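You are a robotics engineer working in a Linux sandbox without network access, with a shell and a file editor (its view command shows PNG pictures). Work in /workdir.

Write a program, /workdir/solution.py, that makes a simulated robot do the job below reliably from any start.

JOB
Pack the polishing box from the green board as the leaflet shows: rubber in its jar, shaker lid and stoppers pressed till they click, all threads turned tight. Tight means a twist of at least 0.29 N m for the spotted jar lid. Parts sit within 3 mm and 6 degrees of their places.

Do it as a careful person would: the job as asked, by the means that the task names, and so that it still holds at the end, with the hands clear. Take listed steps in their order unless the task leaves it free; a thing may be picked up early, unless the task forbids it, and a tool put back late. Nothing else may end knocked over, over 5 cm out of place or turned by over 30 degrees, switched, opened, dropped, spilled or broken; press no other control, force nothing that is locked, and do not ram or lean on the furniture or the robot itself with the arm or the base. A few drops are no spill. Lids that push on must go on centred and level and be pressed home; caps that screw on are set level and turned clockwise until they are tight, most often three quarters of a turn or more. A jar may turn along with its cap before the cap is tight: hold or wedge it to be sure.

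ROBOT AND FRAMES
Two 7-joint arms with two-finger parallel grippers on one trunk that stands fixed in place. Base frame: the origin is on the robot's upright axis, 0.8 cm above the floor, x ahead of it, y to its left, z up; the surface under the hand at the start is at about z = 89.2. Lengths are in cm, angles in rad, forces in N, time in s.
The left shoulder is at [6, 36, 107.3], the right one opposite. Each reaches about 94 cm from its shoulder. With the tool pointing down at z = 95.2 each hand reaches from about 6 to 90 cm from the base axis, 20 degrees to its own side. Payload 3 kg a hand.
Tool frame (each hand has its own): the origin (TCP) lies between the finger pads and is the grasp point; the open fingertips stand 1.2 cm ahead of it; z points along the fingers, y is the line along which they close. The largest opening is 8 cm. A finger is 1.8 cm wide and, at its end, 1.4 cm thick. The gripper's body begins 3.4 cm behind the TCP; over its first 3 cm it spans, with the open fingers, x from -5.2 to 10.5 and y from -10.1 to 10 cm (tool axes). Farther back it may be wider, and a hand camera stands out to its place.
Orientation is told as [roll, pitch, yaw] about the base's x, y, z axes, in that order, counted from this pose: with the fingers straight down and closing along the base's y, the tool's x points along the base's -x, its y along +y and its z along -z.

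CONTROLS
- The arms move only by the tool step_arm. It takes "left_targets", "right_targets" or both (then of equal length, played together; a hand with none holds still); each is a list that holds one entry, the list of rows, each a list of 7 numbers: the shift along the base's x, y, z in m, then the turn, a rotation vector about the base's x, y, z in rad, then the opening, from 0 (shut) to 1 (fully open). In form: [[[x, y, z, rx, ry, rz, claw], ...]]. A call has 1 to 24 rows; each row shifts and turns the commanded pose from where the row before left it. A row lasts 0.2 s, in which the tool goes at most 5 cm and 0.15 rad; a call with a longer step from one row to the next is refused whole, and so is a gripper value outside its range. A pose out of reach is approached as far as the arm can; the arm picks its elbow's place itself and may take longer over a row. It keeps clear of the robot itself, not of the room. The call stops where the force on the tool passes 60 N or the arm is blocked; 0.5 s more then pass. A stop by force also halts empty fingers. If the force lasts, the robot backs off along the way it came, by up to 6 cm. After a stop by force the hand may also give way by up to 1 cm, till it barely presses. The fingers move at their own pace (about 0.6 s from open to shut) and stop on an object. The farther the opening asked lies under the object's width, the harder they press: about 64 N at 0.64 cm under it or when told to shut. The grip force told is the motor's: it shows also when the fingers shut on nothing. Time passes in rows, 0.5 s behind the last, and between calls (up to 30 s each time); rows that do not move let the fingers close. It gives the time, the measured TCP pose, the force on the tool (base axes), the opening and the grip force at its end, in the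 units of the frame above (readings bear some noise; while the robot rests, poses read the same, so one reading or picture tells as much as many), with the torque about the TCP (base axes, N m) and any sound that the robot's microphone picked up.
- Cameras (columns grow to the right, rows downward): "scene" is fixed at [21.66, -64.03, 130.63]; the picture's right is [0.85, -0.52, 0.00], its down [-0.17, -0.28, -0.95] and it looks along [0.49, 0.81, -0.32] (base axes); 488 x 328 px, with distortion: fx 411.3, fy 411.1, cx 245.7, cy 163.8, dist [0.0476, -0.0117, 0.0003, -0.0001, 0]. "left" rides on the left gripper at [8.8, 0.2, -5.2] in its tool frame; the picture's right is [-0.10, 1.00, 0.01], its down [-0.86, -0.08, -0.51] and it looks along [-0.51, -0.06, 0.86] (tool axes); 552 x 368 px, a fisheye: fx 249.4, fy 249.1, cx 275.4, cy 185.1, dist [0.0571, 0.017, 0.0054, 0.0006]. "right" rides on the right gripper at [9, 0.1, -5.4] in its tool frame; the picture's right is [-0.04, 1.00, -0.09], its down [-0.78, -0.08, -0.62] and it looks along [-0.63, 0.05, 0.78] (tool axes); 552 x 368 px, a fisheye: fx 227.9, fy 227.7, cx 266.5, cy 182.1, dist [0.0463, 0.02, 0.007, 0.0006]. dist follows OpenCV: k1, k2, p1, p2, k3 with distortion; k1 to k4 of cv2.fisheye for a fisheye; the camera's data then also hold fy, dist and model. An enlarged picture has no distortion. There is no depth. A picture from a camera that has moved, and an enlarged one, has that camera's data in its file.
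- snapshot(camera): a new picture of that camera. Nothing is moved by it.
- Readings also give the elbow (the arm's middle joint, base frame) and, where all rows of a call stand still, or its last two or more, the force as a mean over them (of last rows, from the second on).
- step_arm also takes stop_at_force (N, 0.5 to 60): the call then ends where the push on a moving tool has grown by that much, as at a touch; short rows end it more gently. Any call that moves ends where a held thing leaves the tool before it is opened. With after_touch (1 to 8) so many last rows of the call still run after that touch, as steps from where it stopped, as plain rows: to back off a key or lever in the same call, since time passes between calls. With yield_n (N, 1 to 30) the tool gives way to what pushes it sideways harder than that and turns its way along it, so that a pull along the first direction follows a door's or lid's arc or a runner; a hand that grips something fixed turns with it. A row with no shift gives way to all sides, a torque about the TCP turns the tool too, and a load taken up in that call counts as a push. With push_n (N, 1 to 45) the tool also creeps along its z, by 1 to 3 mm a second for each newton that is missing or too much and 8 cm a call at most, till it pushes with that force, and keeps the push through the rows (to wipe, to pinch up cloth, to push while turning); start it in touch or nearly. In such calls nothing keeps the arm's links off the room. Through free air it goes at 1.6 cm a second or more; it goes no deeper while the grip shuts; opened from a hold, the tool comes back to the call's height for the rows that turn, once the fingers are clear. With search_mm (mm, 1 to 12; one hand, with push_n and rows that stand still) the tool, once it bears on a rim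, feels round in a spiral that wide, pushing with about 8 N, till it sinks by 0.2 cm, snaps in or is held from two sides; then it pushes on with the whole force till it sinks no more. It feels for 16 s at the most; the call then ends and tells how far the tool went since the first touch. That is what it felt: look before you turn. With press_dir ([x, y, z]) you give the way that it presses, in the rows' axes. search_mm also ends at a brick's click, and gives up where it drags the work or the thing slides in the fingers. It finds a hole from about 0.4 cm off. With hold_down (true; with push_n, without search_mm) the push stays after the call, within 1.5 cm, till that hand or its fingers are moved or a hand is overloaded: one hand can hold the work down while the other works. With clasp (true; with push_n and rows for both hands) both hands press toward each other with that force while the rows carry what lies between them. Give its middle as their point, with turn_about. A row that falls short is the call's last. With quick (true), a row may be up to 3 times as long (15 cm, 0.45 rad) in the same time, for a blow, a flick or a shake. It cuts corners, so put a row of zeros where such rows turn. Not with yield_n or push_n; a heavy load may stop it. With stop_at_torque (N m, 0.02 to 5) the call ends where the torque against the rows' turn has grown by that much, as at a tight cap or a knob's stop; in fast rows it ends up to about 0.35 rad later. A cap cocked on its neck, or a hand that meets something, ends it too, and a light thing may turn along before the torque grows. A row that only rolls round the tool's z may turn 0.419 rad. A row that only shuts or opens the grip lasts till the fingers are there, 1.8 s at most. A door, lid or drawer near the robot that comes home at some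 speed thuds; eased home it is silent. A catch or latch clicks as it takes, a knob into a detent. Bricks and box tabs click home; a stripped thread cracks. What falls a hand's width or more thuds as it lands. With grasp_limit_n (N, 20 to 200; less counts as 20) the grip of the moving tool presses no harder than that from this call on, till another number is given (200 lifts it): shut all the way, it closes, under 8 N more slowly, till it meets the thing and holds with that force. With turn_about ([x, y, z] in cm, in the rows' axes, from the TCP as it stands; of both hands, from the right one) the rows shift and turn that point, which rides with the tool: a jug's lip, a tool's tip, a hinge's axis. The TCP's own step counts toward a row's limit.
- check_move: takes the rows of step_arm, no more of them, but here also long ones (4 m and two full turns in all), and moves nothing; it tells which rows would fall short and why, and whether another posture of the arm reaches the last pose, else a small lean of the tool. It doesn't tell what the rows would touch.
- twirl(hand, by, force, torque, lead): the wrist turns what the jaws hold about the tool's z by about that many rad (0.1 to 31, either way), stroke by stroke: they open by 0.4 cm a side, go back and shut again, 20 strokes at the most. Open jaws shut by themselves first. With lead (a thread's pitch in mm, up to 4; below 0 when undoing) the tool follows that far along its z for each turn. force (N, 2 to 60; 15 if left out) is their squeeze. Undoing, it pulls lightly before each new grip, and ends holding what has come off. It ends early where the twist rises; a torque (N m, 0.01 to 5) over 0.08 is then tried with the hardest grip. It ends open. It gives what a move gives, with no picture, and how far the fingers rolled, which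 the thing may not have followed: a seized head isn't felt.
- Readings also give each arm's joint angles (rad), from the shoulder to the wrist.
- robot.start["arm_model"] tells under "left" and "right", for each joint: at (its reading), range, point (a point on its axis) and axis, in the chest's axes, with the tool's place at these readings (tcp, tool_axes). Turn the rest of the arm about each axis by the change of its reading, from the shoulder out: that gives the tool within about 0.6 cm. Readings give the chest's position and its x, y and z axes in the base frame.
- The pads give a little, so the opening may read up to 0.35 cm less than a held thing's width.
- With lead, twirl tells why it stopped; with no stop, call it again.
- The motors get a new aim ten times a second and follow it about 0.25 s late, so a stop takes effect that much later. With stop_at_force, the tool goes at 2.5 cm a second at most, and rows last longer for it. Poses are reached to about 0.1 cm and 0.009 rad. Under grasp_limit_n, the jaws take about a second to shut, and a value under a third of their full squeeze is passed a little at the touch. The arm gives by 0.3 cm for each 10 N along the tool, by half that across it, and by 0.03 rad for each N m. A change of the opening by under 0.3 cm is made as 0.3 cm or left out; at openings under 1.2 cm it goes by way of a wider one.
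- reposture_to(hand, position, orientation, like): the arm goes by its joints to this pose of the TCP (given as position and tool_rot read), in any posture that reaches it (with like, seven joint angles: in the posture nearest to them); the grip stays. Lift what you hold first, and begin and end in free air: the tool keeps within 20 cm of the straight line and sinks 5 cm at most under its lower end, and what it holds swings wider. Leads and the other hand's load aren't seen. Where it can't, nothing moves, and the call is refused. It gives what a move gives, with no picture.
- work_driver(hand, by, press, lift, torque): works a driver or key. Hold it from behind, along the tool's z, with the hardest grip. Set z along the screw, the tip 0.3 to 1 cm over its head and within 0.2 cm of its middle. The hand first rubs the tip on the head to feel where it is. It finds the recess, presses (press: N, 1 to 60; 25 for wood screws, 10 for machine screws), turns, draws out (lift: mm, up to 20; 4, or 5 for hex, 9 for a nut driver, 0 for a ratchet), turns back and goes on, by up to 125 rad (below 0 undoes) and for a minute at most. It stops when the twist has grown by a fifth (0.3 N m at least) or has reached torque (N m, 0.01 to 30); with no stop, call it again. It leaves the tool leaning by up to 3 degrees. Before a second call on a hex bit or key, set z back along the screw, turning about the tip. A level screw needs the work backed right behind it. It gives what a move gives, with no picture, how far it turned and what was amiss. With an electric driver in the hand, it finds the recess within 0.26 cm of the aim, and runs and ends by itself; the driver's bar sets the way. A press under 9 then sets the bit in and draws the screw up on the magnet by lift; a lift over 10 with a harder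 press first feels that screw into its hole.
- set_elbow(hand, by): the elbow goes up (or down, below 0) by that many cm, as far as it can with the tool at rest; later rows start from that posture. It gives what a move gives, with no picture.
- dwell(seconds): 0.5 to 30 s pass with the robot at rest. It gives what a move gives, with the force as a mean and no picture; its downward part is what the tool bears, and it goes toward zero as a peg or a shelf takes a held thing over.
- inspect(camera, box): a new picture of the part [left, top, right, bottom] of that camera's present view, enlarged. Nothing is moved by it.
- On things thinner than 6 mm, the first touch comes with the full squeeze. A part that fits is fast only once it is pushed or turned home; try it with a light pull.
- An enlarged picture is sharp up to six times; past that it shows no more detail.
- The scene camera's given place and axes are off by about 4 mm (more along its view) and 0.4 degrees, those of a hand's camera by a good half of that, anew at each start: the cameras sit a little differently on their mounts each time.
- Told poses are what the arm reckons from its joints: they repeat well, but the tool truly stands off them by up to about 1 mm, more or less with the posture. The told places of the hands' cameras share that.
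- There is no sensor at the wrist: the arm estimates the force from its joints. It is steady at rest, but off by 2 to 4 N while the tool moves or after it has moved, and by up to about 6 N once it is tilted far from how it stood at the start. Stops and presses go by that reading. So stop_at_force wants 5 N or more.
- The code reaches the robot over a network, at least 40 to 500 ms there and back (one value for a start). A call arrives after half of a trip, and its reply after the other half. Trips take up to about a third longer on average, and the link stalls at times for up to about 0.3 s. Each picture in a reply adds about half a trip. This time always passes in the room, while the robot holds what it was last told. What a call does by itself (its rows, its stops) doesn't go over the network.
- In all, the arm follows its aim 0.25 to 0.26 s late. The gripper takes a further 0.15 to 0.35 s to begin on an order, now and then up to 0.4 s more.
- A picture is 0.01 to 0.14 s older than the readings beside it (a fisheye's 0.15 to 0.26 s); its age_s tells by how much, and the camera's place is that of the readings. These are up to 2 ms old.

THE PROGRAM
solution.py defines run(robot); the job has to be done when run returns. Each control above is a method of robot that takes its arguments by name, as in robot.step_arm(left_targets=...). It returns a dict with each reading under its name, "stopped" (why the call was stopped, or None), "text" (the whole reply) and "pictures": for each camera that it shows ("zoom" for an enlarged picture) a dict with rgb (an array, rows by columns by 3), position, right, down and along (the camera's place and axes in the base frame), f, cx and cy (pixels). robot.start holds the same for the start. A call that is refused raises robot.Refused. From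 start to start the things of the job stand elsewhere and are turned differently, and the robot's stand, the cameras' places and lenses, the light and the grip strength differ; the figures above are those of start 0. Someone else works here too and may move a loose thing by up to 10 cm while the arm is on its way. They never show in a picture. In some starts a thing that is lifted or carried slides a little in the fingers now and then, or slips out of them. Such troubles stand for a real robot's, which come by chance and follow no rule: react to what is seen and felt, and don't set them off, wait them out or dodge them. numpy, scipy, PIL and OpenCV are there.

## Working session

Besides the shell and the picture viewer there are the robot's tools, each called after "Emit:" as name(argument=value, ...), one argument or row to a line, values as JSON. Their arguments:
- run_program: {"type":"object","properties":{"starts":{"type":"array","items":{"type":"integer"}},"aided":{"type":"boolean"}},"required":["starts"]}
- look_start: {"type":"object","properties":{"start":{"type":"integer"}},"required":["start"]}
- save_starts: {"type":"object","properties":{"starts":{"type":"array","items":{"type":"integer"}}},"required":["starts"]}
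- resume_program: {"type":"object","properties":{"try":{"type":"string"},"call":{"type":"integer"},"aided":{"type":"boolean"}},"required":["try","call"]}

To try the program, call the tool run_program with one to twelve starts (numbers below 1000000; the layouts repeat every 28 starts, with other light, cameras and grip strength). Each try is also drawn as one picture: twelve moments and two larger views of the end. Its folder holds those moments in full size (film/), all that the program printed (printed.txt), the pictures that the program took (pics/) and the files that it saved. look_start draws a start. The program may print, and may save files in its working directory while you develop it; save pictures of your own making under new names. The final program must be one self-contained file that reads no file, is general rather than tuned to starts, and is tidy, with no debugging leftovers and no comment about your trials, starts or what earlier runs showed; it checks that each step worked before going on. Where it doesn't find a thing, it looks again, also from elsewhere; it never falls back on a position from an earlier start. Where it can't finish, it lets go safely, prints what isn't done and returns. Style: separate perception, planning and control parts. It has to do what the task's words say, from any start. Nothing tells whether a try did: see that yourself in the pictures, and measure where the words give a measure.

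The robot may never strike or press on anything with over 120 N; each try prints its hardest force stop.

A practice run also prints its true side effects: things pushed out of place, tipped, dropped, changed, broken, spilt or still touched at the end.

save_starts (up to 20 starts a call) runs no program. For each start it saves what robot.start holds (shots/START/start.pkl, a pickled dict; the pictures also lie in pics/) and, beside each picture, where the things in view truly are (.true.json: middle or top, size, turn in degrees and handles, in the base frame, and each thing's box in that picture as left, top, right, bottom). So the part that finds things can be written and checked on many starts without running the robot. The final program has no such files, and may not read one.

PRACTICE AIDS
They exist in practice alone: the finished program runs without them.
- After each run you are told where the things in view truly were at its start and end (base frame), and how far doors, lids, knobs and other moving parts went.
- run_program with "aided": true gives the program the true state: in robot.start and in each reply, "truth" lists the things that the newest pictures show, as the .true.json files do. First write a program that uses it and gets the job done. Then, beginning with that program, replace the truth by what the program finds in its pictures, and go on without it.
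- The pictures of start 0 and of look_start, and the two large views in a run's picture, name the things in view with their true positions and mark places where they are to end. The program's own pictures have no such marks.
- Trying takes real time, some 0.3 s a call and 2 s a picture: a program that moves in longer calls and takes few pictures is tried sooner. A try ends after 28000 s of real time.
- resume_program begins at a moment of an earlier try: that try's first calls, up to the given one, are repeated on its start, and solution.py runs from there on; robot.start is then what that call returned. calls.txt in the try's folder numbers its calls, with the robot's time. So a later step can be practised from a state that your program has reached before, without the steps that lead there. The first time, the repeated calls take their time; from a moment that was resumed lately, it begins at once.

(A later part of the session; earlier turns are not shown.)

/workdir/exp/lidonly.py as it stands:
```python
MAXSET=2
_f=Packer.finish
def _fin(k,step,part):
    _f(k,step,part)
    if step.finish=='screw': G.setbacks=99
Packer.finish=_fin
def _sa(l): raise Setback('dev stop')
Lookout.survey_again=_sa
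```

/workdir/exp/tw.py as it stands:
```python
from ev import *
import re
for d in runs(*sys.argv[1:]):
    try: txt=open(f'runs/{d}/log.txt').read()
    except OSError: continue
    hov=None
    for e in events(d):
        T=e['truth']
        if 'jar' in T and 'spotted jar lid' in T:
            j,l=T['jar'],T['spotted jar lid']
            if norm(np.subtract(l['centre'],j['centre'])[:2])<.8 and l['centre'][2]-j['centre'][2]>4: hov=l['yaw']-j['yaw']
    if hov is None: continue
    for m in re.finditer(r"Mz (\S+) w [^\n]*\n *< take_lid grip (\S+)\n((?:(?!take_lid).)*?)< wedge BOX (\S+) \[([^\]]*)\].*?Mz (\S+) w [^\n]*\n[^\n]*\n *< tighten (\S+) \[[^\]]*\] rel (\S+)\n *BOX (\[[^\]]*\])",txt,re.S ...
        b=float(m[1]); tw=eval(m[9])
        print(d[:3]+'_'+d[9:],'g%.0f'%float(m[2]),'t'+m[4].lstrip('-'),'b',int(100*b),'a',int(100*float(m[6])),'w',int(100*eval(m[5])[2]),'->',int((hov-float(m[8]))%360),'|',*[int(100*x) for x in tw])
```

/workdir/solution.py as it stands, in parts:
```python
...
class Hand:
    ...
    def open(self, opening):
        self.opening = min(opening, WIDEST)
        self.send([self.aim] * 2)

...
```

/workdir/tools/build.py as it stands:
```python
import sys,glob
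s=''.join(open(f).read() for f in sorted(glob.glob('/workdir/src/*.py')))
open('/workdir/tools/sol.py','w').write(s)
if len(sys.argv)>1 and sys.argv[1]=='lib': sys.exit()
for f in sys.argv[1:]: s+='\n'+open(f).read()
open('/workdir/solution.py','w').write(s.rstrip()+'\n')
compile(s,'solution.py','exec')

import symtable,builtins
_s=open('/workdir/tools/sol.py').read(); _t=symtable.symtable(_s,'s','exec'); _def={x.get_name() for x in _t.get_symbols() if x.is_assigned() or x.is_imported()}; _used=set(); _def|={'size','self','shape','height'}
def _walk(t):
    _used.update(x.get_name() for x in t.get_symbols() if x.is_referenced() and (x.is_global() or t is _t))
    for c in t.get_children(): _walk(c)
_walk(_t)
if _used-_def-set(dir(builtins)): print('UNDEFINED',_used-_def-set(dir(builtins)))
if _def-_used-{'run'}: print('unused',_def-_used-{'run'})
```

```bash
cd /workdir && cat > tools/tl.sh <<'E'
sed -E 's/rubber@[^t]*t[0-9.]+//; s/spotted jar lid/lid/; s/fitted polishing //; s/ SW.*//; s/\.0([],])/\1/g; s/^ +[0-9]+ [0-9]+s//' | cut -c1-170
E
for s in 199 106 172; do echo == $s; grep -E "^ +[0-9]+ " runs/060_start$s/log.txt | tail -10 | sh tools/tl.sh; done; sed -n 92,146p runs/060_start172/log.txt | grep -v -E "^ +[0-9]+ [0-9]+s|inspect" | cut -c1-200; grep -n -B22 "< follow_box" runs/060_start199/log.txt | cut -c1-220
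```

```text
== 199
 l2 [66.61, 4.95, 101.53] [0.27, 0.18, 0.48] F [-8, 6, 14] Mz 0.45 w 5.59  
 l2 [66.62, 4.89, 101.54] [0.27, 0.2, 0.43] F [-5, 4, 14] Mz 0.21 w 5.55   lid@[66.8, 5.1, 100.8] y-51.0 t10
 l2 [66.62, 4.88, 101.53] [0.26, 0.2, 0.4] F [-6, 4, 14] Mz 0.67 w 5.55   jar@[66.3, 5, 97.8] y65.0 t10
 l2 [66.47, 4.99, 101.49] [0.22, 0.17, 0.38] F [-4, 4, 14] Mz 0.2 w 5.55   lid@[66.6, 5.2, 100.8] y-53.0 t9
 l2 [66.35, 5.04, 101.48] [0.21, 0.17, 0.37] F [-1, 1, 15] Mz 0.14 w 5.55  
 l2 [66.31, 5.03, 101.46] [0.21, 0.17, 0.37] F [-2, 0, 17] Mz 0.09 w 5.55   jar@[66.2, 5, 97.8] y64.0 t7
 l2 [66.11, 5.2, 101.43] [0.17, 0.14, 0.37] F [-2, 2, 16] Mz 0.17 w 5.55   jar@[66.1, 5.1, 97.7] y64.0 t6  lid@[66.3, 5.4, 100.8] y-54.0 t7
 l2 [66.06, 5.22, 101.43] [0.17, 0.14, 0.37] F [1, 0, 9] Mz 0.06 w 5.55  
 l2 [66, 5.19, 101.44] [0.17, 0.14, 0.36] F [1, 0, 0] Mz 0.03 w 7.36   jar@[65.9, 4.9, 97.5] y64.0 t0  lid@[65.9, 4.9, 100.6] y-53.0 t0
 l4 [66, 5.32, 103.46] [0.17, 0.15, 0.36] F [0, 0, -1] Mz -0.01 w 7.36  
== 106
 l2 [67.05, 10.3, 100.72] [0.29, 0.13, 0.74] F [-7, 5, 19] Mz -0.01 w 5.62  
 l2 [67.03, 10.31, 100.71] [0.29, 0.13, 0.71] F [-8, 5, 19] Mz 0.2 w 5.62  
 l2 [67.02, 10.28, 100.71] [0.28, 0.15, 0.66] F [-6, 5, 19] Mz 0.08 w 5.62  
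 l2 [66.97, 10.24, 100.68] [0.28, 0.16, 0.62] F [-7, 5, 20] Mz 0.12 w 5.62  
 l2 [66.99, 10.22, 100.68] [0.27, 0.17, 0.58] F [-7, 3, 18] Mz 0.05 w 5.62  
 l2 [66.98, 10.24, 100.67] [0.27, 0.18, 0.55] F [-9, 4, 19] Mz 0.03 w 5.62   jar@[66.9, 10.5, 97] y29.0 t1
 l2 [66.82, 10.33, 100.62] [0.23, 0.15, 0.53] F [-3, 2, 18] Mz -0.07 w 5.62    lid@[66.8, 10.5, 100.1] y-35.0 t0
 l2 [66.8, 10.34, 100.63] [0.23, 0.15, 0.53] F [0, 0, 9] Mz -0.13 w 5.62  
 l2 [66.8, 10.37, 100.65] [0.23, 0.15, 0.53] F [0, 0, -2] Mz -0.1 w 7.42  
 l4 [66.7, 10.36, 102.47] [0.23, 0.16, 0.53] F [0, 1, -1] Mz -0.01 w 7.42  
== 172
 l2 [67.21, -3.69, 100.48] [0.23, 0.14, 0.38] F [0, 0, 23] Mz 0.5 w 5.5  
 l2 [67.22, -3.7, 100.48] [0.23, 0.15, 0.33] F [-4, 4, 21] Mz 0.34 w 5.5  
 l2 [67.21, -3.73, 100.48] [0.23, 0.16, 0.29] F [0, 1, 21] Mz 0.42 w 5.5  
 l2 [66.98, -3.55, 100.43] [0.19, 0.14, 0.28] F [2, 1, 20] Mz 0.11 w 5.5   lid@[67, -3.4, 99.5] y168.0 t7
 l2 [66.73, -3.36, 100.37] [0.15, 0.11, 0.27] F [2, 2, 19] Mz 0.19 w 5.5   jar@[66.5, -3.2, 96.4] y20.0 t4  lid@[66.8, -3.2, 99.4] y168.0 t4
 l2 [66.75, -3.35, 100.37] [0.15, 0.11, 0.27] F [3, 0, 12] Mz 0.16 w 5.5  
 l2 [66.75, -3.35, 100.37] [0.15, 0.11, 0.27] F [0, -1, 10] Mz 0.09 w 5.5  
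 l2 [66.75, -3.36, 100.38] [0.15, 0.11, 0.27] F [1, -1, 8] Mz 0.1 w 5.5  
 l2 [66.76, -3.37, 100.38] [0.15, 0.11, 0.27] F [1, -1, 0] Mz 0.09 w 7.39   jar@[66.3, -3.3, 96.3] y22.0 t0  lid@[66.3, -3.3, 99.3] y170.0 t0
 l4 [66.72, -3.32, 102.34] [0.16, 0.12, 0.27] F [2, -1, -2] Mz -0.03 w 7.39  
 < run jar: [66.42, -3.27, 96.28] tilt 0 err [0.02, -0.07, -0.02] true tilt 0
  < shows_down True [1.07, 0.17]
 < confirm jar: [66.42, -3.27, 96.28] tilt 0 err [0.02, -0.07, -0.02] true tilt 0
> advance =========== ['jar'] call 85 t 188 cpu 50
> advance =========== ['rubber'] call 85 t 188 cpu 50
 > run rubber: [79.28, 27.28, 91.13] tilt 90 err [-0.22, -0.02, -0.07] true tilt 90 left leans [12, 8, 45, -45] w 2.76 at [-0.35, 0.0, 1.85] cost 8.4 to [52.51, -11.32, 91.13] rest
   ! take the rubber has shifted
  ! run the rubber has shifted
 PRINT Planning anew: the rubber has shifted.
> advance =========== ['rubber'] call 91 t 203 cpu 57
 > locate rubber: [79.26, 27.42, 91.13] tilt 102 err [-0.24, 0.12, -0.07] true tilt 90
 < locate rubber: [79.29, 27.36, 91.14] tilt 90 err [-0.21, 0.06, -0.06] true tilt 90
 > run rubber: [79.29, 27.36, 91.14] tilt 90 err [-0.21, 0.06, -0.06] true tilt 90 left leans [12, 8, 45, -45] w 2.76 at [-0.35, 0.0, 1.85] cost 8.2 to [52.51, -11.32, 91.13] rest
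   ! take the rubber has shifted
  ! run the rubber has shifted
 PRINT Planning anew: the rubber has shifted.
> advance =========== ['rubber'] call 105 t 232 cpu 66
 > run rubber: [79.26, 27.41, 91.14] tilt 103 err [-0.24, 0.11, -0.06] true tilt 90 left leans [4, 15, 45, -45] w 2.76 at [0.34, 0.0, 1.71] cost 8.5 to [52.51, -11.32, 91.13] rest
   ! take the rubber has shifted
  ! run the rubber has shifted
 PRINT Planning anew: the rubber has shifted.
> advance =========== ['rubber'] call 111 t 250 cpu 72
 > run rubber: [79.3, 27.46, 91.17] tilt 97 err [-0.2, 0.16, -0.03] true tilt 90 left leans [9, 0, 45, -45] w 2.76 at [-0.35, 0.0, 1.8] cost 8.1 to [52.51, -11.32, 91.13] rest
  < take rubber: [79.27, 27.44, 91.05] tilt 100 err [-0.03, 0.24, -0.15] true tilt 90
158-  139 set_elbow [66.19, 5.51, 105.01] SW19 ez132 q[-0.3, 0.5, 0.7, 1.7, 0.5, 1.1, -1.8] 
159-   140 inspect
160-  < regard spotted jar lid: [66.11, 5.22, 103.99] tilt 0 err [0.01, 0.02, 0.09] true tilt 5 match 0.33
161-  < sighted_place [0.1, 0.08, 0.0]
162-  141 306s l4 [66.25, 5.36, 103.68] [-0.01, -0.76, -1.86] F [0.0, 0.0, 0.0] Mz 0.23 w 5.51   spotted jar lid@[66.2, 5.1, 102.6] y-87.0 t5
163-  142 307s l2 [66.37, 5.43, 103.58] [-0.01, -0.76, -1.86] F [0.0, -1.0, 0.0] Mz 0.21 w 5.51  
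164-  143 308s l2 [66.32, 5.37, 103.63] [0.0, -0.77, -1.87] F [0.0, 0.0, 0.0] Mz 0.19 w 5.51  
165-   144 inspect
166-  < regard spotted jar lid: [66.23, 5.08, 102.61] tilt 0 err [-0.07, -0.02, 0.11] true tilt 5 match 0.35
167-  < sighted_place [0.01, 0.01, 0.0]
168-  145 311s l2 [66.22, 5.33, 103.63] [0.0, -0.77, -1.87] F [0.0, 0.0, 0.0] Mz 0.2 w 5.51  
169-  > lower [66.23, 5.31, 102.0]
170-   146 313s l18 [66.25, 5.3, 102.86] [0.01, -0.76, -1.87] F [0.0, 0.0, 0.0] Mz 0.21 w 5.51 {'stop_at_force': 6.0} stopped in row 8 (left hand): the force on the tool changed by as much as was asked; the commanded pos
171-   147 331s l4 [65.81, 5.56, 101.96] [0.03, -0.76, -1.87] F [5.0, -6.0, 5.0] Mz -0.03 w 5.48 {'push_n': 12, 'search_mm': 3} the left tool went since the first touch: [-0.4, 0.29, -0.16] jar@[65.8, 5.2, 97.6] y129.0 t
172-  < lower True left -0.04
173-  148 333s l2 [65.82, 5.56, 101.97] [0.03, -0.76, -1.87] F [1.0, 0.0, -1.0] Mz -0.02 w 7.4   jar@[65.7, 5.1, 97.5] y129.0 t0
174-  149 334s l3 [65.63, 5.74, 103.67] [0.0, -0.76, -1.87] F [2.0, -1.0, -1.0] Mz -0.05 w 7.4  
175-  150 336s l4 [65.57, 5.71, 110.47] [0.0, -0.76, -1.87] F [1.0, 0.0, -2.0] Mz 0.06 w 7.4  
176- < run spotted jar lid: [66.13, 5.02, 100.97] tilt 0 err [0.43, -0.08, 0.07] true tilt 0
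177-  152 340s l12 [59.62, -0.01, 120.72] [0.22, -0.13, -1.06] F [0.0, 1.0, 1.0] Mz 0.18 w 0.0  
178-  153 inspect
179-  154 inspect
180: < follow_box [67.35, -2.86, 91.99] true [67.5, -2.9, 94.4] board [67.77, -3.05, 91.99] true [68.0, -3.1, 92.6]
```

```bash
cd /workdir && cp -r src bak/src18 && ./py tools/build.py exp/log.py exp/lidonly.py && ./py -c "import ast;ast.parse(open('solution.py').read())" && grep -n "r2(w" solution.py; echo built
```

```text
built
```

Emit:
run_program(
  starts=[199,106,190,172],
  aided=true,
)

```text
start 199: the program ran to its end; ended at 462 s after 236 calls; force stops 0; side effects: none; picture: runs/061_start199/film.png
truly, at the start (base frame, cm): stone polish bottle middle [66.4, -21.8, 96.8], turned -93.0 degrees; stone spirit bottle middle [65.6, -41.9, 92.7], turned -18.0 degrees; stone oil bottle middle [41.4, -16.3, 92.4], turned 70.0 degrees; small rubber jar middle [72.6, 16.2, 95.3], turned 136.0 degrees; small polishing rubber middle [76.8, 29.3, 93.5], turned 159.0 degrees; pumice shaker middle [63.2, 14.2, 94.1], turned -28.0 degrees; short polish brush middle [66.8, 23.9, 98.2], turned -63.0 degrees; shellac stick middle [59.6, -21.5, 92.6], turned 12.0 degrees; small cork block middle [60.6, -26.5, 94.1], turned 172.0 degrees; cork stopper middle [52.5, -22.9, 93.4], turned 143.0 degrees; cork stopper middle [53.7, -19.1, 93.4], turned -114.0 degrees; cork stopper middle [52.2, -28.4, 93.0], turned 47.0 degrees; spotted jar lid middle [88.8, 21.3, 92.1], turned 44.0 degrees; shaker lid middle [69.2, 31.1, 91.3], turned 178.0 degrees; fitted polishing box middle [67.8, -3.1, 94.4], turned -107.0 degrees; checked polishing rubber middle [86.1, 32.4, 93.0]
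truly, at the end (base frame, cm): stone polish bottle middle [66.4, -21.9, 96.8], turned -93.0 degrees; stone spirit bottle middle [65.6, -41.9, 92.7], turned -18.0 degrees; stone oil bottle middle [41.4, -16.3, 92.4], turned 70.0 degrees; small rubber jar middle [66.4, 4.8, 97.5], turned 70.0 degrees; small polishing rubber middle [66.3, 4.8, 97.3], turned 52.0 degrees; pumice shaker middle [63.3, 14.1, 94.1], turned -28.0 degrees; short polish brush middle [66.9, 23.9, 98.2], turned -63.0 degrees; shellac stick middle [59.7, -21.5, 92.6], turned -2.0 degrees; small cork block middle [60.7, -26.6, 94.1], turned 171.0 degrees; cork stopper middle [52.5, -23.0, 93.4], turned 142.0 degrees; cork stopper middle [53.7, -19.2, 93.4], turned -114.0 degrees; cork stopper middle [52.3, -28.4, 93.0], turned 47.0 degrees; spotted jar lid middle [66.4, 4.8, 100.6], turned 128.0 degrees; shaker lid middle [69.2, 31.1, 91.3], turned 178.0 degrees
Stuck: dev limit.
Stopped: dev stop.
Not done: shaker, shaker lid, shellac stick, cork block, pol

start 106: the program ran to its end; ended at 509 s after 257 calls; force stops 0; side effects: none; picture: runs/061_start106/film.png
truly, at the start (base frame, cm): stone polish bottle middle [73.6, -15.8, 96.3], turned -1.0 degrees; stone spirit bottle middle [68.6, -27.0, 96.3], turned 120.0 degrees; stone oil bottle middle [43.1, -9.0, 91.9], turned -106.0 degrees; small rubber jar middle [78.9, 18.5, 94.8], turned 118.0 degrees; small polishing rubber middle [72.6, 27.6, 94.1], turned -26.0 degrees; pumice shaker middle [66.5, 22.2, 93.6], turned -151.0 degrees; short polish brush middle [67.3, 29.5, 97.7], turned -111.0 degrees; shellac stick middle [58.4, -15.5, 92.0], turned 140.0 degrees; small cork block middle [59.2,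 -24.6, 93.6], turned -95.0 degrees; cork stopper middle [45.7, -22.0, 91.3], turned 57.0 degrees; cork stopper middle [50.9, -25.4, 91.2], turned -25.0 degrees; cork stopper middle [53.3, -3.9, 92.5], turned -32.0 degrees; spotted jar lid middle [91.5, 30.2, 90.9], turned -89.0 degrees; shaker lid middle [78.4, 39.9, 90.7], turned -66.0 degrees; fitted polishing box middle [68.1, 2.6, 93.9], turned -107.0 degrees; baize work board middle [68.3, 2.5, 92.1], turned -107.0 degrees
truly, at the end (base frame, cm): stone polish bottle middle [73.6, -15.9, 96.3], turned -1.0 degrees; stone spirit bottle middle [68.7, -27.0, 96.3], turned 120.0 degrees; stone oil bottle middle [43.1, -9.0, 91.9], turned -106.0 degrees; small rubber jar middle [66.7, 10.5, 97.0], turned 16.0 degrees; small polishing rubber middle [66.7, 10.3, 96.7], turned 157.0 degrees; pumice shaker middle [66.7, 22.2, 93.6], turned -151.0 degrees; short polish brush middle [67.4, 29.5, 97.7], turned -111.0 degrees; shellac stick middle [58.5, -15.6, 92.0], turned 118.0 degrees; small cork block middle [59.3, -24.6, 93.6], turned -95.0 degrees; cork stopper middle [45.7, -22.0, 91.3], turned 57.0 degrees; cork stopper middle [50.9, -25.4, 91.2], turned -25.0 degrees; cork stopper middle [53.4, -3.9, 92.5], turned -32.0 degrees; spotted jar lid middle [66.7, 10.5, 100.0], turned -74.0 degrees; shaker lid middle [78.4, 39.9, 90.7], turned -66.0 degrees
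Stuck: dev limit.
Stopped: dev stop.
Not done: shaker, shaker lid, shellac stick, cork block, pol

start 190: the program ran to its end; ended at 321 s after 163 calls; force stops 0; side effects: none; picture: runs/061_start190/film.png
truly, at the start (base frame, cm): stone polish bottle middle [73.6, -15.8, 96.3], turned -1.0 degrees; stone spirit bottle middle [68.6, -27.0, 96.3], turned 120.0 degrees; stone oil bottle middle [41.5, -8.3, 91.9], turned -109.0 degrees; small rubber jar middle [78.9, 18.5, 94.8], turned 118.0 degrees; small polishing rubber middle [72.6, 27.6, 94.1], turned -26.0 degrees; pumice shaker middle [66.5, 22.2, 93.6], turned -151.0 degrees; short polish brush middle [67.3, 29.5, 97.7], turned -111.0 degrees; shellac stick middle [58.4, -15.5, 92.0], turned 140.0 degrees; small cork block middle [59.2, -24.6, 93.6], turned -95.0 degrees; cork stopper middle [45.7, -22.0, 91.3], turned 57.0 degrees; cork stopper middle [50.3, -28.3, 91.3], turned -101.0 degrees; cork stopper middle [53.3, -3.9, 92.5], turned -32.0 degrees; spotted jar lid middle [91.5, 30.2, 90.9], turned -89.0 degrees; shaker lid middle [78.4, 39.9, 90.7], turned -66.0 degrees; fitted polishing box middle [68.1, 2.6, 93.9], turned -107.0 degrees; baize work board middle [68.3, 2.5, 92.1], turned -107.0 degrees
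truly, at the end (base frame, cm): stone polish bottle middle [73.6, -15.8, 96.3], turned -1.0 degrees; stone spirit bottle middle [68.6, -27.0, 96.3], turned 120.0 degrees; stone oil bottle middle [41.5, -8.3, 91.9], turned -109.0 degrees; small rubber jar middle [66.6, 10.5, 97.0], turned 110.0 degrees; small polishing rubber middle [66.7, 10.7, 96.7], turned -74.0 degrees; pumice shaker middle [66.5, 22.2, 93.6], turned -151.0 degrees; short polish brush middle [67.3, 29.5, 97.7], turned -111.0 degrees; shellac stick middle [58.4, -15.5, 92.0], turned 127.0 degrees; small cork block middle [59.2, -24.6, 93.6], turned -95.0 degrees; cork stopper middle [45.7, -22.0, 91.3], turned 57.0 degrees; cork stopper middle [50.3, -28.3, 91.3], turned -101.0 degrees; cork stopper middle [53.3, -3.9, 92.5], turned -32.0 degrees; spotted jar lid middle [91.5, 30.2, 90.9], turned -89.0 degrees; shaker lid middle [78.4, 39.9, 90.7], turned -66.0 degrees
Stuck: dev limit.
Stopped: dev stop.
Not done: spotted jar lid, shaker, shaker lid, shellac stick

start 172: the program ran to its end; ended at 588 s after 302 calls; force stops 0; side effects: none; picture: runs/061_start172/film.png
truly, at the start (base frame, cm): stone polish bottle middle [81.9, -32.6, 95.6], turned 116.0 degrees; stone spirit bottle middle [97.4, -42.1, 91.5], turned 61.0 degrees; stone oil bottle middle [76.1, -29.0, 95.6], turned -77.0 degrees; small rubber jar middle [65.4, 24.7, 92.9], turned 169.0 degrees; small polishing rubber middle [79.5, 27.3, 91.2], turned -10.0 degrees; pumice shaker middle [62.2, 5.0, 92.9], turned -126.0 degrees; short polish brush middle [56.0, 15.8, 96.9], turned 59.0 degrees; shellac stick middle [70.9, -27.0, 91.3], turned 100.0 degrees; small cork block middle [76.7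, -40.1, 92.4], turned -90.0 degrees; cork stopper middle [58.2, -27.2, 90.6], turned 24.0 degrees; cork stopper middle [66.6, -44.9, 90.6], turned -65.0 degrees; cork stopper middle [61.7, -31.7, 90.6], turned -37.0 degrees; spotted jar lid middle [67.4, 13.9, 91.4], turned 148.0 degrees; shaker lid middle [77.2, 16.1, 91.2], turned -60.0 degrees; checked polishing rubber middle [70.9, 30.3, 91.7]; polish dish middle [64.7, 40.6, 91.2], turned -68.0 degrees
truly, at the end (base frame, cm): stone polish bottle middle [81.9, -32.6, 95.6], turned 116.0 degrees; stone spirit bottle middle [97.4, -42.1, 91.5], turned 61.0 degrees; stone oil bottle middle [76.1, -29.1, 95.6], turned -77.0 degrees; small rubber jar middle [66.4, -3.2, 96.3], turned 34.0 degrees; small polishing rubber middle [66.7, -3.2, 96.0], turned -59.0 degrees; pumice shaker middle [62.2, 5.0, 92.9], turned -126.0 degrees; short polish brush middle [56.0, 15.8, 96.9], turned 59.0 degrees; shellac stick middle [70.9, -27.0, 91.3], turned 86.0 degrees; small cork block middle [76.7, -40.2, 92.4], turned -90.0 degrees; cork stopper middle [58.2, -27.2, 90.6], turned 24.0 degrees; cork stopper middle [66.6, -44.9, 90.6], turned -65.0 degrees; cork stopper middle [61.7, -31.7, 90.6], turned -37.0 degrees; spotted jar lid middle [66.4, -3.2, 99.3], turned 115.0 degrees; shaker lid middle [77.2, 16.1, 91.2], turned -60.0 degrees; lid middle [75.5, 51.7, 103.6], turned -65.0 degrees; polish dish middle [64.7, 40.6, 91.2], turned -68.0 degrees
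Stuck: dev limit.
Stopped: dev stop.
Not done: shaker, shaker lid, shellac stick, cork block, pol
```

```bash
cd /workdir && cp bak/final_v3.py solution.py && r=$(ls runs | tail -1 | cut -c1-3) && ./py exp/tw.py $r | cut -c1-140; grep -H -E "< screw|! screw|PRINT Look|< follow_box|< tighten" runs/${r}_*/log.txt | cut -c15-150
```

```text
061_106 g35 t18 b 4 a -13 w -2 -> 254 | 3 7 -14 -4 4 2 -9 3 7 6 -2 5 9 8 -16 7 16 7 -5 1 13 11
061_106 g35 t16 b -20 a 1 w -17 -> 271 | 16 12 12 7 16 11 21 12 39 70
061_172 g35 t15 b 3 a -5 w -15 -> 267 | 14 26 28 14 15 26 33 34 25 66 88
061_199 g30 t17 b 26 a 5 w -9 -> 270 | 8 13 12 21 20 23 47 44 38 38 41 45 43 52 59 51 62 69 82 77 75 70
106/log.txt:  < tighten 0.22 [25] rel 287.0
106/log.txt:  < tighten 0.8 [16] rel 270.0
106/log.txt: < screw None spotted jar lid: [66.54, 10.4, 100.56] tilt 0 err [-0.16, -0.1, 0.56] true tilt 0
106/log.txt: < follow_box [68.28, 2.43, 91.58] true [68.2, 2.5, 93.9] board [68.4, 2.31, 91.58] true [68.4, 2.5, 92.1]
172/log.txt: PRINT Looking again: the rubber was missed.
172/log.txt: < follow_box [71.57, -9.58, 90.68] true [71.5, -9.6, 93.2] board [71.72, -9.51, 90.68] true [71.7, -9.6, 91.4]
172/log.txt: < follow_box [71.54, -9.55, 90.68] true [71.5, -9.6, 93.2] board [71.7, -9.55, 90.68] true [71.7, -9.6, 91.4]
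172/log.txt:  < tighten 0.89 [25] rel 81.0
172/log.txt: < screw None spotted jar lid: [66.42, -3.22, 99.66] tilt 0 err [0.02, -0.02, 0.36] true tilt 0
172/log.txt: < follow_box [71.54, -9.56, 90.68] true [71.5, -9.6, 93.2] board [71.71, -9.56, 90.68] true [71.7, -9.6, 91.4]
190/log.txt: PRINT Looking again: the rubber is not where it was.
190/log.txt: < follow_box [68.09, 2.45, 91.53] true [68.1, 2.6, 93.9] board [68.23, 2.32, 91.53] true [68.3, 2.5, 92.1]
190/log.txt: PRINT Looking again: the spotted jar lid was missed.
190/log.txt: < follow_box [68.06, 2.49, 91.53] true [68.1, 2.6, 93.9] board [68.23, 2.35, 91.53] true [68.3, 2.5, 92.1]
199/log.txt:  < tighten 0.67 [25] rel 59.0
199/log.txt: < screw None spotted jar lid: [66.13, 5.03, 100.96] tilt 0 err [-0.27, 0.23, 0.36] true tilt 0
199/log.txt: < follow_box [67.84, -3.06, 91.98] true [67.9, -3.1, 94.4] board [67.86, -3.13, 91.98] true [68.1, -3.2, 92.6]
```

```bash
cd /workdir && f=runs/061_start172/log.txt; n=$(grep -n "> screw" $f | cut -d: -f1); sed -n "$((n-16)),$((n+85))p" $f | sh tools/tl.sh | cut -c1-150
```

```text
  > lower [66.47, -3.41, 100.63]
 l18 [66.48, -3.43, 101.38] [0, 0.14, -1.21] F [0, -1, 2] Mz 0.05 w 5.5 {'stop_at_force': 6.0} stopped in row 9 (left hand): the force on the tool cha
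 l4 [66.45, -3.54, 100.71] [0, 0.16, -1.22] F [6, 4, 4] Mz 0.23 w 5.5 {'push_n': 12, 'search_mm': 3} the left tool went since the first touch: [-0.01,
  < lower True left 0.08
 l2 [66.44, -3.54, 100.72] [0, 0.16, -1.22] F [1, 1, -2] Mz 0.19 w 7.5    lid@[66.4, -3.3, 99.6] y67.0 t0
 l3 [66.25, -3.72, 102.24] [-0.02, 0.16, -1.2] F [-1, 1, -1] Mz 0.02 w 7.5  
 l3 [66.24, -3.74, 106.38] [-0.02, 0.16, -1.2] F [1, 0, 0] Mz 0.11 w 7.5  
 < run lid: [66.44, -3.25, 99.66] tilt 0 err [0.04, 0.05, 0.06] true tilt 0
 l11 [63.27, -6.63, 119.54] [0.22, -0.12, -1.06] F [3, 0, 1] Mz 0.02 w 0.0  
  213 inspect
  214 inspect
 < follow_box [71.54, -9.55, 90.68] true [71.5, -9.6, 93.2] board [71.7, -9.55, 90.68] true [71.7, -9.6, 91.4]
  215 inspect
  < shows_down True [1.26, 1.09]
 < confirm lid: [66.42, -3.22, 99.66] tilt 0 err [0.02, 0.08, 0.06] true tilt 0
> advance =========== ['lid'] call 215 t 452 cpu 91
 > screw lid: [66.42, -3.22, 99.66] tilt 0 err [0.02, 0.08, 0.06] true tilt 0
 l24 [66.39, -3.12, 103.5] [0.01, 0, 1.14] F [2, -2, 2] Mz 0.03 w 7.39  
 l2 [66.4, -3.1, 102.18] [0.01, 0, 1.14] F [1, 0, 0] Mz 0.03 w 7.39  
 l2 [66.41, -3.29, 102.19] [-0.01, -0.01, 1.14] F [2, 1, 0] Mz 0.0 w 7.39  
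 l7 [66.42, -3.22, 100.66] [-0.01, -0.01, 1.14] F [1, -1, 1] Mz -0.01 w 7.39 {'stop_at_force': 6.0} 
 l3 [66.41, -3.2, 100.55] [0, -0.01, 1.14] F [0, 0, 2] Mz -0.01 w 5.46 {'grasp_limit_n': 200} 
  < take_lid grip 34.9
 l5 [66.46, -3.26, 100.5] [-0.01, 0, 0.64] F [-2, 0, 17] Mz 0.16 w 5.46 {'push_n': 18} 
 l5 [66.48, -3.29, 100.46] [-0.01, -0.01, 0.14] F [-1, 0, 18] Mz -0.04 w 5.46 {'push_n': 18} 
 l5 [66.47, -3.34, 100.44] [0, -0.02, -0.36] F [1, -1, 19] Mz 0.06 w 5.46 {'push_n': 18} 
 l5 [66.44, -3.38, 100.43] [0.01, -0.02, -0.86] F [2, -5, 19] Mz 0.07 w 5.46 {'push_n': 18} 
 l5 [66.41, -3.38, 100.37] [0.02, -0.01, -1.37] F [0, -1, 19] Mz 0.12 w 5.46 {'push_n': 18} 
 l5 [66.43, -3.32, 100.3] [0.02, 0.01, -1.87] F [-2, 0, 19] Mz 0.01 w 5.46 {'push_n': 18} 
 l5 [66.4, -3.29, 100.26] [0.02, 0.02, -2.36] F [1, -1, 17] Mz 0.1 w 5.46 {'push_n': 18}  lid@[66.4, -3.3, 99.4] y-133.0 t1
 l5 [66.46, -3.27, 100.2] [0.02, 0.03, -2.86] F [-1, -1, 18] Mz 0.08 w 5.46 {'push_n': 18} 
 l5 [66.44, -3.29, 100.19] [0, 0.04, 2.92] F [0, -2, 17] Mz 0.16 w 5.46 {'push_n': 18} 
 l5 [66.38, -3.33, 100.23] [-0.02, 0.04, 2.42] F [-2, 2, 17] Mz 0.16 w 5.46 {'push_n': 18}  
 l2 [66.34, -3.24, 100.2] [-0.02, 0.05, 2.42] F [3, -2, 9] Mz 0.1 w 5.46  
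 l2 [66.38, -3.35, 100.21] [-0.02, 0.03, 2.42] F [-1, 0, 9] Mz 0.03 w 5.46  
 l2 [66.36, -3.33, 100.22] [-0.02, 0.04, 2.42] F [2, 0, -1] Mz -0.01 w 7.37  
 l4 [66.38, -3.13, 102.05] [-0.03, 0.03, 2.42] F [1, -1, -2] Mz 0.02 w 7.37  
 l24 [44.34, 39.72, 118.55] [0.01, -0.01, -0.86] F [2, -2, 0] Mz 0.05 w 7.37  
 l7 [38.02, 51.89, 122.3] [0, -0.01, 0] F [2, 0, -1] Mz 0.01 w 7.37  
    238 set_elbow [38.03, 51.88, 122.29]
    239 reposture_to [38.06, 51.84, 122.33]
 l24 [63.22, 2.97, 106.01] [0, 0, 1.01] F [1, 0, -1] Mz 0.01 w 7.37  
 l6 [66.42, -3.23, 102.08] [0, 0, 1.14] F [1, -2, 1] Mz 0.11 w 7.37  
 l6 [66.34, -3.21, 100.61] [0, 0, 1.14] F [2, 0, 1] Mz 0.0 w 7.37 {'stop_at_force': 6.0} 
 l3 [66.34, -3.21, 100.62] [0, 0.01, 1.14] F [3, 0, 2] Mz 0.03 w 5.43 {'grasp_limit_n': 200}  
   < take_lid grip 35.1
 l2 [66.45, -3.23, 100.62] [0, 0.01, 1.14] F [-1, 0, 11] Mz 0.01 w 5.43   lid@[66.5, -3.2, 99.3] y140.0 t0
 l2 [66.46, -3.24, 100.62] [0, 0.01, 1.14] F [-2, 2, 18] Mz 0.01 w 5.43  
 l2 [66.45, -3.23, 100.62] [0, 0.01, 1.14] F [0, 1, 21] Mz 0.0 w 5.43  
 l2 [66.54, -3.27, 100.63] [0.01, 0, 1.14] F [-4, 1, 19] Mz 0.1 w 5.43   
 l2 [66.52, -3.27, 100.62] [0.01, 0, 1.14] F [-1, 2, 21] Mz 0.08 w 5.43  
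 l2 [66.62, -3.35, 100.65] [0.02, 0, 1.14] F [-1, 2, 22] Mz 0.09 w 5.43   jar@[66.6, -3.2, 96.3] y48.0 t1 lid@[66.6, -3.3, 99.4] y140.0 t1
 l2 [66.72, -3.42, 100.69] [0.04, -0.01, 1.14] F [0, 2, 24] Mz 0.14 w 5.43  
 l2 [66.84, -3.53, 100.74] [0.07, -0.01, 1.14] F [-1, 2, 23] Mz 0.04 w 5.43   jar@[66.6, -3.3, 96.4] y48.0 t4  lid@[66.8, -3.4, 99.5] y140.0 t4
 l2 [66.97, -3.59, 100.78] [0.1, -0.02, 1.14] F [-4, 1, 23] Mz -0.02 w 5.43  
 l2 [66.93, -3.56, 100.77] [0.09, -0.02, 1.14] F [0, -1, 22] Mz -0.01 w 5.43  
 l2 [67.05, -3.64, 100.77] [0.12, -0.02, 1.14] F [1, -1, 22] Mz 0.01 w 5.43  
 l2 [67.12, -3.71, 100.79] [0.14, -0.02, 1.14] F [2, -1, 25] Mz 0.05 w 5.43   jar@[66.7, -3.3, 96.5] y48.0 t8  lid@[67, -3.6, 99.5] y140.0 t8
 l2 [67.28, -3.8, 100.85] [0.17, -0.03, 1.14] F [2, -2, 24] Mz 0.07 w 5.43  
 l2 [67.37, -3.85, 100.83] [0.18, -0.03, 1.13] F [0, 1, 23] Mz -0.05 w 5.43   lid@[67.2, -3.7, 99.6] y140.0 t10
 l2 [67.48, -3.9, 100.83] [0.21, -0.03, 1.13] F [-5, 5, 24] Mz -0.16 w 5.43   jar@[66.8, -3.4, 96.6] y48.0 t12 
 l2 [67.45, -3.9, 100.83] [0.2, -0.03, 1.13] F [5, -1, 22] Mz -0.17 w 5.43  
 l2 [67.48, -3.89, 100.82] [0.21, -0.03, 1.13] F [-2, 2, 23] Mz -0.13 w 5.43  
 l2 [67.59, -4, 100.85] [0.23, -0.04, 1.13] F [-8, 5, 23] Mz -0.22 w 5.43   lid@[67.4, -3.8, 99.6] y140.0 t13
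 l2 [67.55, -3.97, 100.86] [0.23, -0.04, 1.13] F [5, -4, 22] Mz -0.2 w 5.43  
 l2 [67.56, -3.99, 100.85] [0.23, -0.04, 1.13] F [-1, 2, 24] Mz -0.21 w 5.43  
 l2 [67.39, -3.87, 100.66] [0.26, -0.05, 1.13] F [4, 0, 21] Mz -0.15 w 5.46   lid@[67.2, -3.7, 99.6] y140.0 t11
 l2 [67.39, -3.88, 100.65] [0.26, -0.05, 1.13] F [4, 0, 21] Mz -0.16 w 5.46  left hand out of reach, approached as far as the arm can: row 1 (row 1: t
 l2 [67.39, -3.87, 100.65] [0.26, -0.05, 1.13] F [3, -1, 22] Mz -0.16 w 5.46  
 l2 [67.4, -3.87, 100.65] [0.26, -0.05, 1.13] F [3, -1, 22] Mz -0.15 w 5.46  
   < wedge BOX -15 [0.02, -0.38, -0.15] [3, -1, 22] [67.4, -3.87, 100.65]
 l2 [67.4, -3.85, 100.65] [0.26, -0.04, 1.1] F [4, 0, 22] Mz 0.07 w 5.46  
 l2 [67.39, -3.85, 100.65] [0.26, -0.03, 1.05] F [3, 1, 23] Mz 0.16 w 5.46  
 l2 [67.4, -3.85, 100.65] [0.26, -0.02, 1.02] F [3, -2, 24] Mz 0.21 w 5.46  
 l2 [67.4, -3.85, 100.65] [0.26, -0.01, 0.98] F [4, -1, 24] Mz 0.12 w 5.46  
 l2 [67.42, -3.85, 100.65] [0.27, 0, 0.94] F [2, -1, 24] Mz 0.1 w 5.46  
 l2 [67.41, -3.88, 100.65] [0.27, 0.01, 0.91] F [2, -1, 22] Mz 0.19 w 5.46  
 l2 [67.41, -3.89, 100.65] [0.27, 0.01, 0.87] F [0, 1, 22] Mz 0.29 w 5.46  
 l2 [67.41, -3.89, 100.65] [0.26, 0.03, 0.83] F [0, -1, 23] Mz 0.25 w 5.46  
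 l2 [67.41, -3.9, 100.65] [0.26, 0.03, 0.79] F [0, -1, 23] Mz 0.17 w 5.46  
 l2 [67.43, -3.87, 100.66] [0.26, 0.04, 0.76] F [-1, 0, 23] Mz 0.58 w 5.46  
 l2 [67.43, -3.83, 100.65] [0.26, 0.06, 0.73] F [-1, 3, 23] Mz 0.85 w 5.46  
 l2 [67.22, -3.69, 100.61] [0.22, 0.05, 0.7] F [4, -1, 22] Mz 0.07 w 5.46   jar@[66.7, -3.3, 96.5] y35.0 t9  lid@[67.1, -3.5, 99.6] y115.0 t9
 l2 [67.24, -3.69, 100.61] [0.22, 0.05, 0.7] F [1, 0, 19] Mz 0.09 w 5.46  
 l2 [66.99, -3.56, 100.55] [0.17, 0.04, 0.7] F [0, 1, 21] Mz 0.06 w 5.46   jar@[66.6, -3.3, 96.5] y35.0 t6  lid@[66.9, -3.4, 99.5] y115.0 t6
 l2 [66.76, -3.39, 100.5] [0.12, 0.02, 0.69] F [1, 1, 18] Mz 0.05 w 5.46   jar@[66.5, -3.3, 96.4] y34.0 t3  lid@[66.7, -3.3, 99.4] y115.0 t3
 l2 [66.49, -3.31, 100.42] [0.08, 0.01, 0.7] F [0, 0, 17] Mz -0.03 w 5.46   lid@[66.5, -3.3, 99.3] y115.0 t1
 l2 [66.51, -3.29, 100.43] [0.08, 0.02, 0.69] F [2, -1, 10] Mz -0.05 w 5.46   jar@[66.4, -3.2, 96.3] y34.0 t1
 l2 [66.52, -3.29, 100.43] [0.08, 0.02, 0.69] F [2, -1, 8] Mz -0.07 w 5.46   
 l2 [66.52, -3.3, 100.43] [0.08, 0.02, 0.69] F [2, -1, -1] Mz -0.05 w 7.35  
 l4 [66.47, -3.17, 102.36] [0.09, 0.02, 0.69] F [1, 0, -2] Mz -0.01 w 7.35  
  < tighten 0.89 [25] rel 81.0
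  BOX [0.14, 0.26, 0.28, 0.14, 0.15, 0.26, 0.33, 0.34, 0.25, 0.66, 0.88]
 l13 [66.42, -3.26, 102.15] [0, 0, 1.14] F [2, 0, 2] Mz 0.02 w 7.35  
 l6 [66.44, -3.27, 100.6] [0, 0, 1.14] F [1, 0, 1] Mz 0.01 w 7.35 {'stop_at_force': 6.0} 
 l3 [66.44, -3.28, 100.61] [0, 0, 1.14] F [1, 0, 1] Mz 0.0 w 5.43 {'grasp_limit_n': 200} 
  < take_lid grip 35.3
 l2 [66.44, -3.27, 100.61] [0, 0, 1.14] F [1, 0, 5] Mz 0.01 w 5.43  
 l2 [66.45, -3.25, 100.41] [0, 0, 1.14] F [2, 0, 0] Mz 0.07 w 7.44  
 l4 [66.49, -3.26, 102.93] [0, 0, 1.14] F [2, -1, -2] Mz 0.03 w 7.44  
 < screw None lid: [66.42, -3.22, 99.66] tilt 0 err [0.02, -0.02, 0.36] true tilt 0
 l24 [63.2, -6.78, 119.36] [0.21, -0.12, -1.06] F [2, 1, 0] Mz -0.09 w 0.0  
```

```bash
cd /workdir && ./py tools/build.py && ./py -c "import ast;ast.parse(open('solution.py').read())" && cp solution.py bak/final_v4.py && diff bak/final_v3.py solution.py; tail -3 solution.py
```

```text
2532c2532
< TIGHT, DEAD_STOP, PRESS = 0.29, 0.8, 45.0
---
> TIGHT, DEAD_STOP, PRESS, PAD_FRICTION = 0.29, 0.8, 45.0, 0.65
2581,2586c2581,2589
<         twists = [0.0]
<         for push in (25, 16, 30, 20):
<             twists.append(self.tighten(-push * Z))
<             if twists[-1] > 2 * TIGHT or min(twists[-2:]) > 1.6 * TIGHT:
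<                 return
<         raise Setback(f"the {self.part.kind.name} did not get tight")
---
>         twists = itertools.chain([0.0], map(self.tighten, (25, 16, 30, 20)))
>         tight = any(twist > 2 * TIGHT or min(last, twist) > 1.6 * TIGHT for last, twist in itertools.pairwise(twists))
>         self.square_jar()
>         if not tight:
>             raise Setback(f"the {self.part.kind.name} did not get tight")
> 
>     def square_jar(self):
>         """Stands a jar that may still be wedged upright in its pocket, by one more grip on its lid."""
>         self.leave_lid(self.take_lid()[0])
2588c2591
<     def tighten(self, force):
---
>     def tighten(self, push):
2595c2598
<         self.wedge(hand, force, lowest)
---
>         self.wedge(hand, -min(push, PAD_FRICTION * hand.reading("grip_force")) * Z, lowest)
2640c2643,2646
<         """Rights the jar, eases off and lets go; gives the twist that the hand reads without a load."""
---
>         """Rights the jar, eases off and lets go; gives the twist that the hand reads without a load.
> 
>         The lid may have slipped between the pads, so the jar is upright when the hand is back over its pocket.
>         """
2642,2644c2648,2651
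<         count = int(norm(lean) / (3 * ROCK))
<         for _ in range(count):
<             self.rock(hand, -lean / count)
---
>         for _ in range(int(norm(lean) / (2 * ROCK))):
>             if (hand.pose.p - self.part.pose.p) @ np.cross(unit(lean), Z) < 0.35:
>                 break
>             self.rock(hand, -2 * ROCK * unit(lean))
    packer.withdraw()
    left = [step.name for step in packer.scene.pending(STEPS)]
    print("Not done: " + ", ".join(left) if left else "The box is packed.")
```

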